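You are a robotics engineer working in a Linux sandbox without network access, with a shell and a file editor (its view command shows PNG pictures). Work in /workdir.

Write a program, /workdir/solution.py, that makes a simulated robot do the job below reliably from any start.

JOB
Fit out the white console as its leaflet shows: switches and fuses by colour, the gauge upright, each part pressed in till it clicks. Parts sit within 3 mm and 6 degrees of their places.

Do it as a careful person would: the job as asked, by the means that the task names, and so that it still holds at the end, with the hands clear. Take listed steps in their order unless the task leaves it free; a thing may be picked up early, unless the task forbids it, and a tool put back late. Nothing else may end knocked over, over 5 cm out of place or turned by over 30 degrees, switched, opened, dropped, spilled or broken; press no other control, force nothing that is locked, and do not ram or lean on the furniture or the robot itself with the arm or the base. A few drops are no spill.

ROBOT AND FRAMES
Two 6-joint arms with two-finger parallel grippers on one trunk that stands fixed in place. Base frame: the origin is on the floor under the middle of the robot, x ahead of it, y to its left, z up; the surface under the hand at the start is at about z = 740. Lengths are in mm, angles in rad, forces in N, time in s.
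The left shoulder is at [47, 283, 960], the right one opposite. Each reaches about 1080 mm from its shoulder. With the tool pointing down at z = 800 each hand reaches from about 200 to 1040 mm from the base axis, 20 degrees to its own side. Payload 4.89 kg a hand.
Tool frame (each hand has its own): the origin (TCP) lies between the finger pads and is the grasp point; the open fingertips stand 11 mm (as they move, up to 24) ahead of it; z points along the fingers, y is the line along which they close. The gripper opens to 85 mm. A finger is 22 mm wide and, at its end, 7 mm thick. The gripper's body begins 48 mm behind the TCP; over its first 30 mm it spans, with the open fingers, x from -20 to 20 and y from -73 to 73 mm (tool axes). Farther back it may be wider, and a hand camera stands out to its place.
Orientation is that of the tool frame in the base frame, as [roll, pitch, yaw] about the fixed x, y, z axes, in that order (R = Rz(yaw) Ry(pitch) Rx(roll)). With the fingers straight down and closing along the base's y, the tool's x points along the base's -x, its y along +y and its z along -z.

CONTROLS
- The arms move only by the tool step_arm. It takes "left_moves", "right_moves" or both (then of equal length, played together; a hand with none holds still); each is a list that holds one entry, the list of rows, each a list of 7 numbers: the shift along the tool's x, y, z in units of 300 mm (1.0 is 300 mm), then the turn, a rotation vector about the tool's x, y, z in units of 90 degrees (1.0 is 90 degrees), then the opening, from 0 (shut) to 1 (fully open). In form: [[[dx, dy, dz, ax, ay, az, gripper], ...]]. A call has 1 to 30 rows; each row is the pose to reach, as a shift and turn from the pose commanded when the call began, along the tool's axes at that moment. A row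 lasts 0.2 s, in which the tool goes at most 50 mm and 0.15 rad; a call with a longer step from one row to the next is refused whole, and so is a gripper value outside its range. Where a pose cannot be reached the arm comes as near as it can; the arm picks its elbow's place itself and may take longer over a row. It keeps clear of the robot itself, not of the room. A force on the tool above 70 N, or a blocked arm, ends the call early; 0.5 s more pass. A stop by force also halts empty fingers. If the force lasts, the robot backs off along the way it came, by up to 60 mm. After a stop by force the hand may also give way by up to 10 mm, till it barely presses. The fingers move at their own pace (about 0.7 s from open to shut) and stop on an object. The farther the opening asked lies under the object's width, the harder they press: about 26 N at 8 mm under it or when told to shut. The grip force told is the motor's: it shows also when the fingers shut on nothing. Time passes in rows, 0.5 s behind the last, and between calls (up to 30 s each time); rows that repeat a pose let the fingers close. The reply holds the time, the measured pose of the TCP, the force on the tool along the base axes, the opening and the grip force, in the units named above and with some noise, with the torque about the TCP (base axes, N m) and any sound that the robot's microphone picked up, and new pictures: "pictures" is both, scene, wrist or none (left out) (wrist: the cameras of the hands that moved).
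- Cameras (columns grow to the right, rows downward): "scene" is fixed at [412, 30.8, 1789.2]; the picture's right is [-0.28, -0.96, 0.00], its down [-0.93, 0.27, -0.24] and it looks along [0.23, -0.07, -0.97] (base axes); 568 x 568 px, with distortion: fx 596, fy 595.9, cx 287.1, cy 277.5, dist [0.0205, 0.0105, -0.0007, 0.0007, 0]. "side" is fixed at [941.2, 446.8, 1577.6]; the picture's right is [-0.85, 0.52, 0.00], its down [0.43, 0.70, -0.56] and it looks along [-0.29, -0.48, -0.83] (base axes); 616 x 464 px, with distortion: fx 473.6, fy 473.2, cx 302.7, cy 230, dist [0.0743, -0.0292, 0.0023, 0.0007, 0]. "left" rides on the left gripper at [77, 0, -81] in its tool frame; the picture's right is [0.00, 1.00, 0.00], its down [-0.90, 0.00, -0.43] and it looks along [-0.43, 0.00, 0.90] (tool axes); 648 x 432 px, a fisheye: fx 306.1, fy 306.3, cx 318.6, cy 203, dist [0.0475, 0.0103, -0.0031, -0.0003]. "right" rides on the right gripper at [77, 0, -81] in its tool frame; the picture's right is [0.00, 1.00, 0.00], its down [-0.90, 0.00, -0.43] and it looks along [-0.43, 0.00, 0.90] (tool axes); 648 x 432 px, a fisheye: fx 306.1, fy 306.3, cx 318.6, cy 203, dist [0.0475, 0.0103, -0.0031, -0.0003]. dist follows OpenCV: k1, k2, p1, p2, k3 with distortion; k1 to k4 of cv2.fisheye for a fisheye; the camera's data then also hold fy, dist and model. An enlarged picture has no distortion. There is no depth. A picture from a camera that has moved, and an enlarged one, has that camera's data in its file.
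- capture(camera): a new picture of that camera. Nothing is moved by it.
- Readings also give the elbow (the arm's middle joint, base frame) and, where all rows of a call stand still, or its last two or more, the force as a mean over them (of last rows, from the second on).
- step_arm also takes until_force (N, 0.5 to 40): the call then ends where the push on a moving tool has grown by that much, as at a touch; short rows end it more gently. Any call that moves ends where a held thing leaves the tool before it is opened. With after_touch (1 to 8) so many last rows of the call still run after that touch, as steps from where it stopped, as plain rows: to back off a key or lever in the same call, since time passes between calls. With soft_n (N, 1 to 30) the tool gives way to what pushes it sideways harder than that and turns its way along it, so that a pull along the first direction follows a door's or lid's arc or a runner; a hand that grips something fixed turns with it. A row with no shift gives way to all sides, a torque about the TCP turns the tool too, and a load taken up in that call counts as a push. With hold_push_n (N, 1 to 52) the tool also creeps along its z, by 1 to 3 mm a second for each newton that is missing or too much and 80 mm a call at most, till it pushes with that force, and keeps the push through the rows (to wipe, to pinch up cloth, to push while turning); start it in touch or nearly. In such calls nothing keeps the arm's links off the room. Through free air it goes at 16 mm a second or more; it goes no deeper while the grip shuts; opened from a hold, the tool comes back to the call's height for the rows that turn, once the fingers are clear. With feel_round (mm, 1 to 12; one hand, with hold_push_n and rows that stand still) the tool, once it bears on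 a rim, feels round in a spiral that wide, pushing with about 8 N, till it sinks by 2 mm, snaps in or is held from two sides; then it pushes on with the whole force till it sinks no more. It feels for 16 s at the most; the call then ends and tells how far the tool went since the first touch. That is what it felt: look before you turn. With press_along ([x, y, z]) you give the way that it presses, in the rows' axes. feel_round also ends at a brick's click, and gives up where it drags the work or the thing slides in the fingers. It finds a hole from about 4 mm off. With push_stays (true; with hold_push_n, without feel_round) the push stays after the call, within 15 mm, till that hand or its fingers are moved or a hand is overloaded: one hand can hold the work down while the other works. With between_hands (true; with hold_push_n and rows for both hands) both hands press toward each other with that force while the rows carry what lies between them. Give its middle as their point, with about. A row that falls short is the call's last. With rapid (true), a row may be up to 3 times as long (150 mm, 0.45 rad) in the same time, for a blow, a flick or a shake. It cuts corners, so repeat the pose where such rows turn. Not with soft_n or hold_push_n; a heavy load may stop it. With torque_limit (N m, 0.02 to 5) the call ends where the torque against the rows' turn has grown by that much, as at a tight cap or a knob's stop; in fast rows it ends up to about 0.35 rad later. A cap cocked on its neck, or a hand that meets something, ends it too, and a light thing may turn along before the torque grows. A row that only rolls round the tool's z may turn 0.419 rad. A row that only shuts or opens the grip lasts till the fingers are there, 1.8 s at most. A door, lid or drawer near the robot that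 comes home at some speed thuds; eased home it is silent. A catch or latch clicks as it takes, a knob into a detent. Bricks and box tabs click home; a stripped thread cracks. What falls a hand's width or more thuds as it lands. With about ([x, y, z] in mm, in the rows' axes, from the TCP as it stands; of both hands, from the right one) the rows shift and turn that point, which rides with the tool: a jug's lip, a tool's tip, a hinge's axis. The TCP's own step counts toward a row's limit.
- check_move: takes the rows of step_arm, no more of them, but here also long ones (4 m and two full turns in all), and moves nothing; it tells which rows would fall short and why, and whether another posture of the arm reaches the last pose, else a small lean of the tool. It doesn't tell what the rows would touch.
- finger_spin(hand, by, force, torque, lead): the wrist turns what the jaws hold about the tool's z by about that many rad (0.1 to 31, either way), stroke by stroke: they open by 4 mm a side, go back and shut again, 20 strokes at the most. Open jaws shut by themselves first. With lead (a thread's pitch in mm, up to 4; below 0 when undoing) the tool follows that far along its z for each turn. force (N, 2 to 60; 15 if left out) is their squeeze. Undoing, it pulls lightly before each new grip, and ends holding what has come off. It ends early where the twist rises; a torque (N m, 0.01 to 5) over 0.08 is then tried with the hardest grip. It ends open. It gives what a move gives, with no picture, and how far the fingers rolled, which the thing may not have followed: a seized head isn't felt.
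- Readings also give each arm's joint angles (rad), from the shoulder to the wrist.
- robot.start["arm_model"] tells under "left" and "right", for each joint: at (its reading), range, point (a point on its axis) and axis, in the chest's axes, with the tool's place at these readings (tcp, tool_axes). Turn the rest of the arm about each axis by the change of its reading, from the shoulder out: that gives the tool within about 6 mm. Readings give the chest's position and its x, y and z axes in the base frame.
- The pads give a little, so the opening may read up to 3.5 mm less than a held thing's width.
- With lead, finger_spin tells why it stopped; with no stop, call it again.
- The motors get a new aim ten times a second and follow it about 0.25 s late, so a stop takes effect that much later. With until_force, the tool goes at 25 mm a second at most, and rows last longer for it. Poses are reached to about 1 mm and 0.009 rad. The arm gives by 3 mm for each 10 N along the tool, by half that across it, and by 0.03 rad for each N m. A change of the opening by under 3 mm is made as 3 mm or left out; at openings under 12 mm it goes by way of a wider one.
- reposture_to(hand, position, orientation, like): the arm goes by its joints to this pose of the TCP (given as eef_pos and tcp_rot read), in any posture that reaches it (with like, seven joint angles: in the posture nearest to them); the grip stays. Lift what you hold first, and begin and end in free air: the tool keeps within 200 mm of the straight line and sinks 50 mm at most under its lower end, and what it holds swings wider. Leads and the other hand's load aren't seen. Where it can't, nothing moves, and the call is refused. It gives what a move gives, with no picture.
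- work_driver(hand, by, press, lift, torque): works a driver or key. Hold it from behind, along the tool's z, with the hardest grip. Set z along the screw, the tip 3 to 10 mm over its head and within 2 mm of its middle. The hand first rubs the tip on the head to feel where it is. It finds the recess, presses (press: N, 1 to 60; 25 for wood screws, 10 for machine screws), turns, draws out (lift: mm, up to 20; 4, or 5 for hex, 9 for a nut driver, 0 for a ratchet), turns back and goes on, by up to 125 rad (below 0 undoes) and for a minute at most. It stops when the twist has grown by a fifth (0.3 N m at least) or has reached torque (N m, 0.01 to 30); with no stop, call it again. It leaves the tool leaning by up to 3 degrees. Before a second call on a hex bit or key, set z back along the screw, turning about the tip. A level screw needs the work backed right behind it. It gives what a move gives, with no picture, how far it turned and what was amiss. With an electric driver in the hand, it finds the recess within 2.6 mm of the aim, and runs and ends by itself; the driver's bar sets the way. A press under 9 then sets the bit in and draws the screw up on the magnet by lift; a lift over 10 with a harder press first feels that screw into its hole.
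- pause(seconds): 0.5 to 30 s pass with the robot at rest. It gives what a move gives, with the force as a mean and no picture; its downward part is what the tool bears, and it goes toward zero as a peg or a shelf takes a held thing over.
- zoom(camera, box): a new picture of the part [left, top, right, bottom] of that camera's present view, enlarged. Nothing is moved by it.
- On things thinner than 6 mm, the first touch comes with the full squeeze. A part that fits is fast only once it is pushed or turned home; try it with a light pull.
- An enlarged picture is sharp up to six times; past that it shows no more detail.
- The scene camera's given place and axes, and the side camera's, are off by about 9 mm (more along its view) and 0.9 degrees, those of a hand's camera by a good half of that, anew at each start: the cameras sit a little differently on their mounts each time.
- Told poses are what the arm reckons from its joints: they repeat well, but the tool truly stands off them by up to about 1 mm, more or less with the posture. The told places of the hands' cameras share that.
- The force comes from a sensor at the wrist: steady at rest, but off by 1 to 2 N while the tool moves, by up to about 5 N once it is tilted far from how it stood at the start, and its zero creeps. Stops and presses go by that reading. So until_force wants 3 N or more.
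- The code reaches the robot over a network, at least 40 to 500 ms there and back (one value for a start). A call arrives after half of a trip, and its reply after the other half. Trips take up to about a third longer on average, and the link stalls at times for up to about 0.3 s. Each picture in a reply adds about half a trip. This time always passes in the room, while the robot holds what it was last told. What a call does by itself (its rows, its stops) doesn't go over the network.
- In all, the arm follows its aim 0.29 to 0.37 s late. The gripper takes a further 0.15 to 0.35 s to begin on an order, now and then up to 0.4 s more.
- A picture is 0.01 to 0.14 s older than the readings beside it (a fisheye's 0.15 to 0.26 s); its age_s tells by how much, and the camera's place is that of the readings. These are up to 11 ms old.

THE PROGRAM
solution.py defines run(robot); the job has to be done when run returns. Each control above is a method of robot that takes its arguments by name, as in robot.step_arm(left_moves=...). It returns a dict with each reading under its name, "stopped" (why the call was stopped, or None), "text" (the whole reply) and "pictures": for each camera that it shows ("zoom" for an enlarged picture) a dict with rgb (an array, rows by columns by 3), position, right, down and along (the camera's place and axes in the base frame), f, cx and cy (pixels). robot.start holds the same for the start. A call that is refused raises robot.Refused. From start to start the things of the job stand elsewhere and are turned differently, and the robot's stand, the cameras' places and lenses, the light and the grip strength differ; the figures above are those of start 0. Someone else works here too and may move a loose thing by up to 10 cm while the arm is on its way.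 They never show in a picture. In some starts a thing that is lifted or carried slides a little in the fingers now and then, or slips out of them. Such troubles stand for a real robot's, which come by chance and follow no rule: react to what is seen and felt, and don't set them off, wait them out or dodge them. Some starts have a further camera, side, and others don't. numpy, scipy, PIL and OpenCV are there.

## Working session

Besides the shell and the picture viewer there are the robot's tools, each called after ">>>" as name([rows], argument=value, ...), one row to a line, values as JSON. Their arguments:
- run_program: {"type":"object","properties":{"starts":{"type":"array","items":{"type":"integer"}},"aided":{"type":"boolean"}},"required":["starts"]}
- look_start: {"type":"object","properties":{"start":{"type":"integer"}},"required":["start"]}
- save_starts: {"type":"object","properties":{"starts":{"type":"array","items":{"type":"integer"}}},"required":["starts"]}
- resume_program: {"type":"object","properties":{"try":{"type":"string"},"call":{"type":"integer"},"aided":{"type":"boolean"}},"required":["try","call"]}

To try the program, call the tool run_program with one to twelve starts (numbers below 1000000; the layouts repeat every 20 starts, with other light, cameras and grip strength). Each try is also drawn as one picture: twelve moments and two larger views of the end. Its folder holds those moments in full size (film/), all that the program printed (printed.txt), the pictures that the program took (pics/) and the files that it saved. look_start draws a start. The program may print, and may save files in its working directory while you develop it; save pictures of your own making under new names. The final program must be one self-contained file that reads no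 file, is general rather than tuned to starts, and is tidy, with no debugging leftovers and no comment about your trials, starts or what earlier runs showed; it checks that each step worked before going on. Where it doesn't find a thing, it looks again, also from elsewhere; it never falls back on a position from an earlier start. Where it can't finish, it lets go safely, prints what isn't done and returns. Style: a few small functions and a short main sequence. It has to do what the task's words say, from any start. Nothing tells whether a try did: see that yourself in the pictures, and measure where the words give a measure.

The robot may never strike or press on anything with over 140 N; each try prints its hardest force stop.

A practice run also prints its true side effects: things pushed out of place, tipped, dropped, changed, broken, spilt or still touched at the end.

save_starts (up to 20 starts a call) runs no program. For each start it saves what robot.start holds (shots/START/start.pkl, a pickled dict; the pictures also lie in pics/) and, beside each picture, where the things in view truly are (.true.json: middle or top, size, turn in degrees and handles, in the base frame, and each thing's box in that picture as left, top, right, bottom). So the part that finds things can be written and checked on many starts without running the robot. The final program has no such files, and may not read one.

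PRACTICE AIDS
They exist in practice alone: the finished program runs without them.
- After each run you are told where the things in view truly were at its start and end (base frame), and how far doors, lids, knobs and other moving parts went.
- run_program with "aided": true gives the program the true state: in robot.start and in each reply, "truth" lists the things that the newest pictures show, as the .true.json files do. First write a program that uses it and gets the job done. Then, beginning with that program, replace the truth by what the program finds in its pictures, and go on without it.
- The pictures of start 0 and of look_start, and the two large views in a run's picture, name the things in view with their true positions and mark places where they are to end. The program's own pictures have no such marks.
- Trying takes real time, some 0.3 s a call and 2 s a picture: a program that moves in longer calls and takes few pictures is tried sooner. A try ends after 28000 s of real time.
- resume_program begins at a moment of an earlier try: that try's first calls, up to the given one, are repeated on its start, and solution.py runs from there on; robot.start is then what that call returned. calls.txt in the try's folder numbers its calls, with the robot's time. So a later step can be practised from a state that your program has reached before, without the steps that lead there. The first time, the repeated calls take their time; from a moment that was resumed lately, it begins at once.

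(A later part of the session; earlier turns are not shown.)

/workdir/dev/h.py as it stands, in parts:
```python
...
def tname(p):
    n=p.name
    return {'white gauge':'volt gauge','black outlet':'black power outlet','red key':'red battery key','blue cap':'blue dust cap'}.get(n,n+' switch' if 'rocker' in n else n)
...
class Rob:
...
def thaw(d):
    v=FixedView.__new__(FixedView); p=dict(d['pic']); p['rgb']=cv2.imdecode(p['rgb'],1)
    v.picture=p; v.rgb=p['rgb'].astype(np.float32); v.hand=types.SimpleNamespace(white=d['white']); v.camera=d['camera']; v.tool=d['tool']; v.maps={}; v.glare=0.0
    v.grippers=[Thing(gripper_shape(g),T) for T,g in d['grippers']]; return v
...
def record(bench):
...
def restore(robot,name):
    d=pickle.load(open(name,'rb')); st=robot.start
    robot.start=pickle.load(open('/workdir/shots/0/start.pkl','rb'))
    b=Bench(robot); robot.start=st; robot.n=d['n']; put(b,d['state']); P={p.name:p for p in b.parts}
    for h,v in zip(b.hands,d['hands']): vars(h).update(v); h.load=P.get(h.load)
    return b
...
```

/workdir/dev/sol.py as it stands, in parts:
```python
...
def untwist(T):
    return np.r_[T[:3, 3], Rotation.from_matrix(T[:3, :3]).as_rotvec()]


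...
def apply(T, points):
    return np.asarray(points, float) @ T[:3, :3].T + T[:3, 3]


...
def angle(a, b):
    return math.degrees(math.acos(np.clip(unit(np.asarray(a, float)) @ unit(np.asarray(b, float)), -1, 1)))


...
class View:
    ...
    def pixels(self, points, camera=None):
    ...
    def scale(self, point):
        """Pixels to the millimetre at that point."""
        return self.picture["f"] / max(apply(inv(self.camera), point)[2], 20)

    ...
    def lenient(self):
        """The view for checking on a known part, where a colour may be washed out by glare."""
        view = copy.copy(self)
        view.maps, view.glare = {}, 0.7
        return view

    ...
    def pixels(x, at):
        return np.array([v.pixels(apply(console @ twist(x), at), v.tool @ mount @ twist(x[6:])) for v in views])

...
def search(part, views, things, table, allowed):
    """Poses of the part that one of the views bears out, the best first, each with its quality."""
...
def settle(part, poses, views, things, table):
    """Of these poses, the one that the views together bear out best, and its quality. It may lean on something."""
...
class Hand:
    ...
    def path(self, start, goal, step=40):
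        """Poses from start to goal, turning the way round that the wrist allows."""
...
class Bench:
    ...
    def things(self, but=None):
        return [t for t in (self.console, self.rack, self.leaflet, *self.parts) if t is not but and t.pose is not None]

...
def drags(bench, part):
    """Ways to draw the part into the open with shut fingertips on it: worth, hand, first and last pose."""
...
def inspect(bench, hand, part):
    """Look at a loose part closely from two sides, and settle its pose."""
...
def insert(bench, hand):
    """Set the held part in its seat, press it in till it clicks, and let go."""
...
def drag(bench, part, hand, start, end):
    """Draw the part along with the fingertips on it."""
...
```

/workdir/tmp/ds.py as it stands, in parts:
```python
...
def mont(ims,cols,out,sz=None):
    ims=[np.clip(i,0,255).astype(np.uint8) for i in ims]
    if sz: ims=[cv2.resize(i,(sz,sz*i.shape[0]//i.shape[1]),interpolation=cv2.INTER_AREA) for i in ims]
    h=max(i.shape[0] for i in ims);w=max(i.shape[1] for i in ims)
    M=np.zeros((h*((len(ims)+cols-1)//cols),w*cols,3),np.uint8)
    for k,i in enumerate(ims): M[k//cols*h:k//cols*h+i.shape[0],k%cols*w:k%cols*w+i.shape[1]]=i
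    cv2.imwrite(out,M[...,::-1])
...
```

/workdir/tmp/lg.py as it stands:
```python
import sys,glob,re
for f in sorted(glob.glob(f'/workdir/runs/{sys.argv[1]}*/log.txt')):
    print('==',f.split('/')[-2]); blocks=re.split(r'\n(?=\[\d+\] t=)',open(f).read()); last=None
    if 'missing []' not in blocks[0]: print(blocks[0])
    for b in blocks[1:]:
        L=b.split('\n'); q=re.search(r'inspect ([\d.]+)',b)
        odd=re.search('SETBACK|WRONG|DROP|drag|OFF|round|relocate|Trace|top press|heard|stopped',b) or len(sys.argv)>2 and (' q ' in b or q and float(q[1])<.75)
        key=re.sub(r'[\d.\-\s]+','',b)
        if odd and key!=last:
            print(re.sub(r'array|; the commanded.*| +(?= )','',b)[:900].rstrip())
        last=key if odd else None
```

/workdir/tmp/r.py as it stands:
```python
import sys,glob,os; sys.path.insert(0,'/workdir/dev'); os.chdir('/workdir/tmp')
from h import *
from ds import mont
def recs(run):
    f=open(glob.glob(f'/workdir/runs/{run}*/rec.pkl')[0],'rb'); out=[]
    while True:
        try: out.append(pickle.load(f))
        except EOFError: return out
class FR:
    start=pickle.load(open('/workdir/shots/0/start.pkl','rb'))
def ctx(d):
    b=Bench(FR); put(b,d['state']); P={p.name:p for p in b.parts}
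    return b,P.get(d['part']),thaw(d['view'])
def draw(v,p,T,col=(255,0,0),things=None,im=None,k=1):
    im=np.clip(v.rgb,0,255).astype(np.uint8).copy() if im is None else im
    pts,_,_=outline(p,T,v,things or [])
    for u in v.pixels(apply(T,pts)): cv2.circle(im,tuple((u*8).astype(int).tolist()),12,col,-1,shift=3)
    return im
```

```bash
cd /workdir && python tmp/lg.py 017_start42 | head -70;  python tmp/lg.py 017_start46; python tmp/lg.py 017_start47;  python tmp/lg.py 017_start44
```

```text
== 017_start42
[78] t=196.0 purple fuse ('lying', ([764.59, 101.41, 741.75]))
 inspect 0.97 2
 relocate lying left 19.0 6.0 [ 0. -0. -1.]
[153] t=360.9 green fuse ('lying', ([763.99, 155.57, 741.75]))
 inspect 0.98 2
 DROP green fuse [588.9, -86.6, 833.3]
 SETBACK 176 it has slipped out of the fingers
[180] t=422.8 purple fuse ('lying', ([379.59, -6.43, 741.56]))
 inspect 0.96 2
 DROP purple fuse [421.0, -17.0, 823.3]
 SETBACK 190 it has slipped out of the fingers
[194] t=452.8 green fuse ('upright', ([588.71, -80.11, 790.28]))
 inspect 0.51 2
 WRONG 198 False true [581.0, -39.0, 759.0] 87 90.0
 SETBACK 198 it is not where it was seen
[231] t=531.9 green fuse False
 inspect 0.46 2
 WRONG 242 False true [581.0, -39.0, 759.0] 87 90.0
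 SETBACK 242 it is not where it was seen
[405] t=890.0 red rocker ('lying', ([623.99, 221.16, 751.52]))
 inspect 0.92 2
 first stop [ 0.32 -0.17 2.13] [-0.5 -0.1 2.3]
 press [0.42 0.43 1.03] [-8.1 -4. 34.3] False
 round [-0.48 2.13 0.43] None
 press [-0.48 2.43 -0.67] [ -6.1 -21.5 37.5] False
 top press 1.1405091603106712 False [-5. -4.2 30. ]
 SETBACK 443 it does not click
[511] t=1157.1 red rocker ('upright', ([583.13, -40.01, 776.76]))
 inspect 0.92 2
 top press 1.2402679497895406 False [-4.5 -3.6 29.6]
 SETBACK 519 it does not click
== 017_start46
[44] t=108.2 red fuse ('lying', ([747.53, 363.85, 742.45]))
 inspect 0.94 2
 relocate lying left 19.0 5.7 [-0. 0. -1.]
[156] t=414.3 green fuse ('lying', ([774.21, 194.78, 742.45]))
 inspect 0.93 2
 relocate lying left 19.0 6.4 [ 0. 0. -1.]
[172] t=456.3 red fuse ('lying', ([ 468.61, -125.51, 742.45]))
 inspect 0.98 2
 [190] q hand_over red fuse 0.97 [-0.32 -0.55 1.21 0. -0. -0. ]
 OFF insert tool xyz [-0.05 -0.57 1.94] tilt 0.7
 first stop [-0.3 -0.41 11.03] [-0.4 -0.2 1.5]
 [201] 534.9 stopped in row 3 (left hand): it sank and bears again, or is held from two sides
 round [-0.8 -1.11 1.23] stopped in row 3 (left hand): it sank and bears again, or is held from two sides
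 press [ 0.1 -0.81 -0.67] [-4.3 3.5 25.8] True
[205] t=543.7 green fuse ('lying', ([ 358.96, -115.03, 742.65]))
 inspect 0.89 2
 [221] q hand_over green fuse 0.95 [-0.17 -0.35 2.7 -0.01 0. -0.01]
 SETBACK 223 the fingers stopped at 0.0 mm instead of 5.0 mm
 [225] 586.9 stopped in row 3 (left hand): the held thing left the tool
[234] t=612.0 green fuse ('lying', ([458.9 , 24.5 , 743.12]))
 inspect 0.97 2
 OFF insert tool xyz [-0.69 0.16 1.88] tilt 0.7
 first stop [ 0.62 -0.14 8.86] [-1. -0.8 -0.7]
 press [ 0.82 -0.44 -0.04] [-5.6 3.5 25.1] True
[264] t=681.5 green rocker ('lying', ([649.65, 163.63, 752.21]))
 inspect 0.94 2
 [280] q hand_over green rocker 0.98 [ 1.2 0.03 -0.74 -0. -0.03 0. ]
 DROP green rocker [528.0, 49.4, 845.1]
 SETBACK 287 it has slipped out of the fingers
[291] t=749.7 white rocker ('lying', ([442.69, 132.14, 752.21]))
 inspect 0.93 2
 SETBACK 298 the fingers met something on the way down
[350] t=895.4 yellow rocker ('lying', ([502.04, 315. , 752.21]))
 inspect 0.96 2
 [367] q hand_over yellow rocker 0.96 [ 0.79 -0.12 -0.92 0. -0.02 -0. ]
 DROP yellow rocker [469.0, -1.0, 854.7]
 SETBACK 374 it has slipped out of the fingers
[378] t=970.9 green rocker ('upset', ([527.5 , 59.17, 776.54]))
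 inspect 0.01 2
 WRONG 382 False true [437.0, 99.0, 757.0] 180 -106.0
 SETBACK 382 it is not where it was seen
[386] t=987.4 white rocker ('lying', ([443.33, 133.21, 752.22]))
 inspect 0.94 2
 drag lying [('left', ([ 0., -0., -1.]), ([-45., 0., 0.]))]
[424] t=1087.3 green rocker False
 inspect 0.84 2
 relocate upset left 42.0 4.9 [-0.12 -0.39 -0.91]
[513] t=1305.2 white gauge ('upright', ([ 763.59, -214.02, 755.9 ]))
 inspect 0.88 2
 [523] 1329.3 stopped in row 4 (right hand): the held thing left the tool
 SETBACK 523 it has slipped out of the fingers
[575] t=1450.4 grey battery switch ('upright', ([ 826.89, -284.64, 763.85]))
 inspect 0.95 2
 DROP grey battery switch [623.2, -116.7, 853.8]
 SETBACK 585 it has slipped out of the fingers
[589] t=1487.2 grey battery switch ('upright', ([ 623.19, -116.81, 804.02]))
 inspect 0.88 2
 top press 0.3573166514256627 True [-6.8 -1.4 28.3]
== 017_start47
[75] t=173.9 purple fuse ('lying', ([768.97, 157.61, 742.25]))
 inspect 0.97 2
 relocate lying left 19.0 5.6 [ 0. 0. -1.]
[89] t=208.1 blue fuse ('lying', ([669.37, 376.19, 742.25]))
 inspect 0.97 2
 relocate lying left 19.0 -0.8 [-0.22 -0.34 -0.91]
[103] t=238.3 yellow fuse ('lying', ([917.74, 432.33, 742.25]))
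 inspect 0.96 2
 relocate lying left 19.0 5.5 [ 0. 0. -1.]
[209] t=452.1 yellow fuse ('lying', ([ 399.94, -126.1 , 742.05]))
 inspect 0.97 2
 [219] q check_hold yellow fuse 0.24 [ 0.01 -0.92 -1.07 0. -0. -0. ]
 DROP yellow fuse [489.4, 9.2, 833.2]
 SETBACK 232 it has slipped out of the fingers
[267] t=560.4 green rocker ('lying', ([647.23, 267.64, 752.02]))
 inspect 0.98 2
 relocate lying left 34.0 6.4 [ 0. -0. -1.]
[393] t=834.4 green rocker ('lying', ([429.89, -35.56, 752.12]))
 inspect 0.98 2
 [409] q hand_over green rocker 0.98 [ 0.76 -0.24 -1.93 -0. -0. -0. ]
 OFF insert tool xyz [ 1.3 0.58 -1.48] tilt -0.1
 first stop [ 0.16 -0.36 0.87] [-0.4 -0.1 1.1]
 press [ 0.26 0.24 -0.23] [-4.9 -4.2 25.6] True
== 017_start44
[46] t=99.9 red fuse ('lying', ([799.2 , 358.2 , 741.85]))
 inspect 0.97 2
 relocate lying left 19.0 6.5 [ 0. -0. -1.]
[59] t=145.2 purple fuse ('lying', ([812.32, 226.62, 741.85]))
 inspect 0.95 2
 relocate lying left 19.0 6.3 [ 0. -0. -1.]
[103] t=242.8 yellow fuse ('lying', ([618.51, 378.99, 741.85]))
 inspect 0.95 2
 relocate lying left 19.0 7.4 [ 0. 0. -1.]
```

```bash
cd /workdir/tmp && cat p1.py ds.py | head -60; cat > a3.py <<'E'
from r import *
R=recs('017_start48')
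ims=[]
for d in R:
    if d['part']=='blue fuse' and d['n']<125:
        b,p,v=ctx(d); im=draw(v,p,p.pose); ims.append(im); print(d['n'],d['fn'],untwist(b.leaflet.pose),untwist(b.rack.pose),untwist(b.console.pose))
cv2.imwrite('a3.png',np.hstack([cv2.resize(i,(500,500)) for i in ims])[...,::-1])
E
python a3.py; sed -n 112,123p ../runs/017_start48/calls.txt
```

```text
from r import *
def load(run,n):
    d=pickle.load(open(glob.glob(f'/workdir/runs/{run}*/c{n}.pkl')[0],'rb')); b=Bench(FR); put(b,d['state']); return b,{p.name:p for p in b.parts}
def show(b,p):
    t=time.time(); F=best(fitting_grips(b,p)); G=lifting_grips(b,p); g=best(G); t1=time.time(); D=drags(b,p); t2=time.time()
    print(p.name,lie(p,p.pose),p.centre,'fit',F and F.hand.name,'| lift',len(G),g and (g.hand.name,round(g.width,1),round(g.worth,1),g.pose[:3,2],g.opening),f'{t1-t:.1f}s')
    if D: w=max(D,key=lambda w:w[0]); print('     drag',len(D),w[1].name,w[2][:3,2],(w[3]-w[2])[:3,3],f'{t2-t1:.1f}s')
    else: print('     NO DRAG')
if __name__=='__main__':
  for run,n,name in [('012_start35',170,'purple fuse'),('012_start35',178,'blue fuse'),('012_start35',45,'red fuse'),('012_start35',678,'blue cap'),('012_start38',206,'purple fuse'),('012_start38',62,'purple fuse'),('012_start38',62,'yellow fuse'),('012_start38',62,'blue fuse'),('012_start21',217,'green rocker')]:
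    b,P=load(run,n); show(b,P[name])
  for run,n in [('012_start35',492),('012_start21',181),('012_start21',180),('012_start21',182),('012_start38',68)]:
    for d in recs(run):
        if d['n']==n and d['fn']=='take': b,p,v=ctx(d); show(b,p)
import sys,pickle,glob,types
sys.path.insert(0,'/workdir/dev')
from sol import *
np.set_printoptions(precision=2, suppress=True, linewidth=200)
def load(s):
    d=pickle.load(open(glob.glob(f'/workdir/runs/00[67]_start{s}/data.pkl')[0],'rb'))
    H={n:types.SimpleNamespace(name=n,console=c,mount=m,white=w,side=1 if n=='left' else -1) for n,(c,m,w) in d['hands'].items()}
    for n,h in H.items():
        h.other=H['left' if n=='right' else 'right']
        h.gripper=(lambda h=h: Thing(gripper_shape(round(h.gap)),h.pose))
    def mk(v):
        p=dict(v['pic']);p['rgb']=cv2.imdecode(p['rgb'],1);h=H[v['hand']];h.pose=v['tool'];h.gap=v['gap'];h.other.pose=shift(430,-430*h.side,1000)@DOWN;h.other.gap=85
        V=View(p,h);V.name=v.get('name');return V
    for k in('cal','survey','close'): d[k]=[mk(v) for v in d[k]]
    d['H']=H; d['T']={t['name']:t for t in d['truth']}
    return d
STARTS=[21,23,25,26,27,29,31,32,34,35,37,38]
def mont(ims,cols,out,sz=None):
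    ims=[np.clip(i,0,255).astype(np.uint8) for i in ims]
    if sz: ims=[cv2.resize(i,(sz,sz*i.shape[0]//i.shape[1]),interpolation=cv2.INTER_AREA) for i in ims]
    h=max(i.shape[0] for i in ims);w=max(i.shape[1] for i in ims)
    M=np.zeros((h*((len(ims)+cols-1)//cols),w*cols,3),np.uint8)
    for k,i in enumerate(ims): M[k//cols*h:k//cols*h+i.shape[0],k%cols*w:k%cols*w+i.shape[1]]=i
    cv2.imwrite(out,M[...,::-1])
KINDS={'fuse':FUSE,'rocker':ROCKER,'gauge':GAUGE,'outlet':OUTLET,'horn':HORN,'battery switch':BATTERY,'key':KEY,'cap':CAP}
def kind_of(n):
    k=[v for w,v in KINDS.items() if w in n][0]
    c=n.split()[0]; return k,('white' if c=='volt' else c)
def truth_poses(t):
    k,c=kind_of(t['name']); B=shift(*t['centre'])@turn('z',t['yaw']); h=shift(z=-k.height/2)
    if t['tilt']<3: return [B@h]
    if k is ROCKER: return [B@turn('y',s*t['tilt'])@h for s in(1,-1)]
    return [B@turn('x',s*t['tilt'])@h for s in(1,-1)]
def render(solids,T,v):
    eye=apply(inv(T),v.camera[:3,3]); lab=np.full(v.rgb.shape[:2],-1,np.int16)
    for i in sorted(range(len(solids)),key=lambda i:-abs(solids[i].points[:,2].mean()-eye[2])):
        u=v.pixels(apply(T,solids[i].points)); cv2.fillConvexPoly(lab,cv2.convexHull((u*8).astype(np.int32)),i,shift=3)
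    return lab

def tname(p):
    n=p.name
    return {'white gauge':'volt gauge','black outlet':'black power outlet','red key':'red battery key','blue cap':'blue dust cap'}.get(n,n+' switch' if 'rocker' in n else n)
115 inspect [883.11 -11.89 740.04  -0.     0.    -1.57] [760.03 256.07 760.08  -0.     0.    -1.57] [679.12 -15.96 780.1   -0.     0.    -1.57]
117 inspect [883.11 -11.89 740.04  -0.     0.    -1.57] [760.03 256.07 760.08  -0.     0.    -1.57] [679.12 -15.96 780.1   -0.     0.    -1.57]
112 254.6 s step_arm
113 256.1 s step_arm
114 260.5 s step_arm
115 260.6 s zoom
116 263.4 s step_arm
117 263.6 s zoom
118 271.3 s step_arm
119 272.6 s step_arm
120 276.9 s step_arm
121 278.3 s step_arm
122 280.7 s step_arm
123 280.8 s zoom
```

View /workdir/tmp/a3.png

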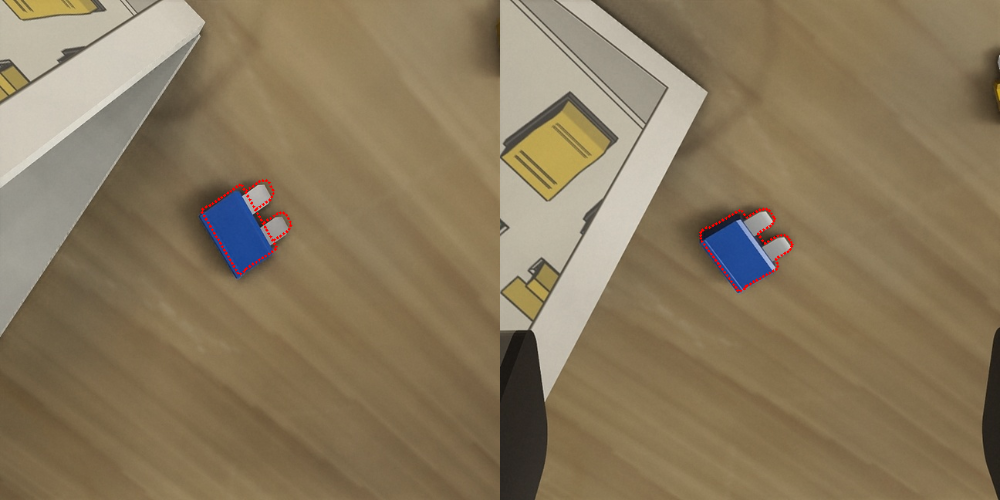

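```bash
cd /workdir && cat > solution.py <<'E'
import sys; sys.path.insert(0,'/workdir/dev')
from h import *
def show(r):
    print(" | ".join(l for l in r["text"].split("\n") if not l.startswith(("right","chest")) and "joint" not in l and "elbow" not in l)[:500])
def run(robot):
    robot=Rob(robot)
    b=restore(robot,'/workdir/runs/017_start48/c111.pkl'); record(b)
    s0=Hand.send
    def send(self,poses,**k):
        r=s0(self,poses,**k); print(k,poses[-1][:3,3],r['stopped']); show(r); return r
    p=[p for p in b.parts if p.name=='blue fuse'][0]
    inspect(b,b.hands[0],p)
    Hand.send=send
    ways=drags(b,p); w=max(ways,key=lambda way: way[0]); print(p.centre,w[2],w[3][:3,3])
    drag(b,p,*w[1:])
    robot.capture(camera='scene')
E
```

```text
(no output)
```

>>> resume_program(try="017_start48", call=111, aided=true)

```text
start 48: the program ran to its end; ended at 277 s after 10 calls; force stops 0; side effects: none; picture: runs/018_start48/film.png
truly, at the start (base frame, mm): green rocker switch middle [676.0, 175.0, 752.0], turned 106.0 degrees; white rocker switch middle [507.0, 60.0, 757.0], turned -117.0 degrees; red rocker switch middle [683.0, 247.0, 752.0], turned -26.0 degrees; blue rocker switch middle [516.0, 200.0, 752.0], turned 16.0 degrees; yellow rocker switch middle [496.0, 300.0, 752.0], turned -76.0 degrees; red fuse middle [572.0, 295.0, 742.0], turned -90.0 degrees; purple fuse middle [801.0, 170.0, 742.0], turned -60.0 degrees; blue fuse middle [910.0, 234.0, 742.0], turned 73.0 degrees; yellow fuse middle [829.0, 256.0, 742.0], turned 151.0 degrees; green fuse middle [760.0, 215.0, 762.0], turned -90.0 degrees; volt gauge middle [858.0, -296.0, 755.0], turned 37.0 degrees; black power outlet middle [837.0, -26.0,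 756.0], turned 115.0 degrees; blue dust cap middle [820.0, -198.0, 750.0], turned 87.0 degrees; orange horn button middle [652.0, -233.0, 757.0], turned -48.0 degrees; grey battery switch middle [758.0, -293.0, 763.0], turned 92.0 degrees; red battery key middle [488.0, -88.0, 748.0], turned -131.0 degrees
truly, at the end (base frame, mm): green rocker switch middle [676.0, 175.0, 752.0], turned 106.0 degrees; white rocker switch middle [507.0, 60.0, 757.0], turned -117.0 degrees; red rocker switch middle [683.0, 247.0, 752.0], turned -26.0 degrees; blue rocker switch middle [516.0, 200.0, 752.0], turned 16.0 degrees; yellow rocker switch middle [496.0, 300.0, 752.0], turned -76.0 degrees; red fuse middle [688.0, 84.0, 778.0], turned 90.0 degrees; purple fuse middle [688.0, 48.0, 779.0], turned 90.0 degrees; blue fuse middle [910.0, 234.0, 742.0], turned 73.0 degrees; yellow fuse middle [829.0, 256.0, 742.0], turned 151.0 degrees; green fuse middle [760.0, 215.0, 762.0], turned -90.0 degrees; volt gauge middle [858.0, -296.0, 755.0], turned 37.0 degrees; black power outlet middle [837.0, -26.0, 756.0], turned 115.0 degrees; blue dust cap middle [820.0, -198.0, 750.0], turned 87.0 degrees; orange horn button middle [652.0, -233.0, 757.0], turned -48.0 degrees; grey battery switch middle [758.0, -293.0, 763.0], turned 92.0 degrees; red battery key middle [488.0, -88.0, 748.0], turned -131.0 degrees
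[910.37 233.79 742.25] [[ -0.5    0.87   0.   913.11]
 [  0.87   0.5   -0.   233.  ]
 [ -0.     0.    -1.   769.2 ]
 [  0.     0.     0.     1.  ]] [890.61 271.97 769.2 ]
{} [913.11 233.   789.2 ] None
clock: 269.5 | left_eef_pos: [912.8, 233.3, 789.7] | left_tcp_rot: [3.142, -0.002, 2.098] | left_force: [0.2, 0.1, 0.7] | left_mean force: [0.33, -0.04, 0.36] | left_wrist_torque: [-0.02, 0.03, 0.02] | left_finger_gap: 0.0 | left_grasp_force: 27.8
{'until_force': 3} [913.11 233.   763.2 ] stopped in row 3 (left hand): the force on the tool changed by as much as was asked; the commanded pose now lies on the row's line, as far along as the tool got
clock: 270.8 | left_eef_pos: [912.7, 232.8, 784.8] | left_tcp_rot: [3.14, 0.0, 2.098] | left_force: [0.1, 0.5, 0.4] | left_wrist_torque: [-0.06, 0.0, 0.0] | left_finger_gap: 0.0 | left_grasp_force: 27.4 | stopped in row 3 (left hand): the force on the tool changed by as much as was asked; the commanded pose now lies on the row's line, as far along as the tool got
{'hold_push_n': 4} [890.61 271.97 784.8 ] None
clock: 275.0 | left_eef_pos: [890.8, 271.9, 766.7] | left_tcp_rot: [-3.141, 0.0, 2.089] | left_force: [0.5, 0.6, 0.5] | left_mean force: [0.12, 0.7, 0.54] | left_wrist_torque: [-0.07, 0.06, 0.0] | left_finger_gap: 0.0 | left_grasp_force: 28.1
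{} [890.8 271.9 806.7] None
clock: 276.5 | left_eef_pos: [891.2, 271.8, 806.9] | left_tcp_rot: [3.14, 0.0, 2.089] | left_force: [0.1, -0.2, 0.2] | left_mean force: [-0.1, -0.11, 0.49] | left_wrist_torque: [0.02, 0.03, 0.0] | left_finger_gap: 0.0 | left_grasp_force: 27.3
```

```bash
cd /workdir/tmp && cat > ins.py <<'E'
from r import *
def replay(run,n,verbose=True):
    """redo the inspect whose last view is call n"""
    R=[d for d in recs(run) if d['fn']=='inspect' and n-4<=d['n']<=n][-2:]
    b,p,_=ctx(R[0]); views=[thaw(d['view']) for d in R]; things=b.things(p); t=R[-1]['truth'].get(tname(p))
    found=search(p,views,things,b.table,b.within)
    poses=[p.pose]+[T for _,T in found[:4]]
    if verbose:
        print('truth',t and (t['centre'],t['tilt'],t['yaw']))
        for q,T in found: print('  found',round(q,2),apply(T,p.middle),round(angle(T[:3,2],UP)))
        for T in poses:
            q,S=settle(p,[T],[v.lenient() for v in views],things,b.table); print('  settle',round(q,2),apply(S,p.middle),round(angle(S[:3,2],UP)))
    q,S=settle(p,poses,[v.lenient() for v in views],things,b.table)
    return b,p,views,q,S,t
if __name__=='__main__':
    ims=[]
    for a in sys.argv[1:]:
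        run,n=a.split(':'); b,p,views,q,S,t=replay(run,int(n))
        for v in views:
            im=draw(v,p,S); c=v.pixels(apply(S,p.middle)).astype(int); r=int(v.scale(apply(S,p.middle))*p.radius*2.2)
            im=np.pad(im,((r,r),(r,r),(0,0))); ims.append(cv2.resize(im[c[1]:c[1]+2*r,c[0]:c[0]+2*r],(320,320)))
    mont(ims,4,'ins.png')
E
python ins.py 017_start45:196 017_start45:260 017_start42:198 017_start45:635
```

```text
truth ([849.0, 251.0, 749.0], 180, 128.0)
  found 0.71 [848.69 251.02 749.7 ] 180
  found 0.66 [849.13 251.01 749.7 ] 180
  found 0.66 [849.82 252.21 749.7 ] 0
  found 0.56 [850.13 256.22 749.7 ] 0
  found 0.41 [849.21 251.1  749.7 ] 90
  found 0.32 [847.57 245.7  742.35] 87
  found 0.27 [851.28 254.71 749.7 ] 90
  settle 0.0 [870.89 276.01 746.18] 95
  settle 0.69 [848.95 250.96 749.7 ] 180
  settle 0.69 [848.95 250.96 749.7 ] 180
  settle 0.74 [849.21 251.38 742.48] 7
  settle 0.74 [849.18 251.41 742.48] 7
truth ([738.0, -14.0, 786.0], 180, 90.0)
  found 0.66 [737.97 -14.57 789.83] 0
  found 0.66 [737.03 -15.68 789.83] 180
  found 0.63 [737.67 -14.12 781.83] 0
  found 0.51 [734.99 -20.85 789.83] 0
  found 0.5 [736.19 -17.66 781.83] 0
  found 0.48 [737.61 -15.2  789.83] 180
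  found 0.43 [735.46 -15.59 789.83] 90
  found 0.29 [734.87 -13.45 782.48] 87
  settle 0.69 [739.08 -15.36 772.53] 14
  settle 0.59 [735.96 -14.25 776.1 ] 18
  settle 0.56 [736.79 -15.53 789.83] 180
  settle 0.73 [739.21 -13.21 772.57] 15
  settle 0.65 [735.88 -14.13 775.8 ] 20
truth ([581.0, -39.0, 759.0], 87, 90.0)
  found 0.73 [587.94 -41.1  781.91] 87
  found 0.6 [583.68 -42.55 781.92] 87
  found 0.54 [582.92 -48.94 789.26] 90
  found 0.36 [575.49 -49.57 789.26] 0
  settle 0.06 [586.93 -83.36 790.28] 13
  settle 0.5 [587.55 -41.39 781.91] 87
  settle 0.41 [583.41 -42.   781.92] 87
  settle 0.41 [582.45 -47.22 788.76] 97
  settle 0.31 [575.86 -49.74 789.26] 0
truth ([781.0, -401.0, 763.0], 73, 81.0)
  found 0.81 [ 781.11 -400.4   764.1 ] 80
  found 0.7 [ 779.82 -400.64  764.1 ] 80
  found 0.62 [ 780.28 -399.83  763.75] 0
  found 0.61 [ 781.82 -400.47  763.75] 180
  found 0.53 [ 786.46 -399.44  763.75] 180
  found 0.51 [ 785.3  -399.62  763.75] 0
  settle 0.74 [ 780.64 -400.53  764.1 ] 80
  settle 0.74 [ 780.65 -400.53  764.1 ] 80
  settle 0.74 [ 780.59 -400.55  764.1 ] 80
  settle 0.53 [ 780.54 -399.89  763.75] 0
  settle 0.53 [ 781.69 -400.45  763.75] 180
```

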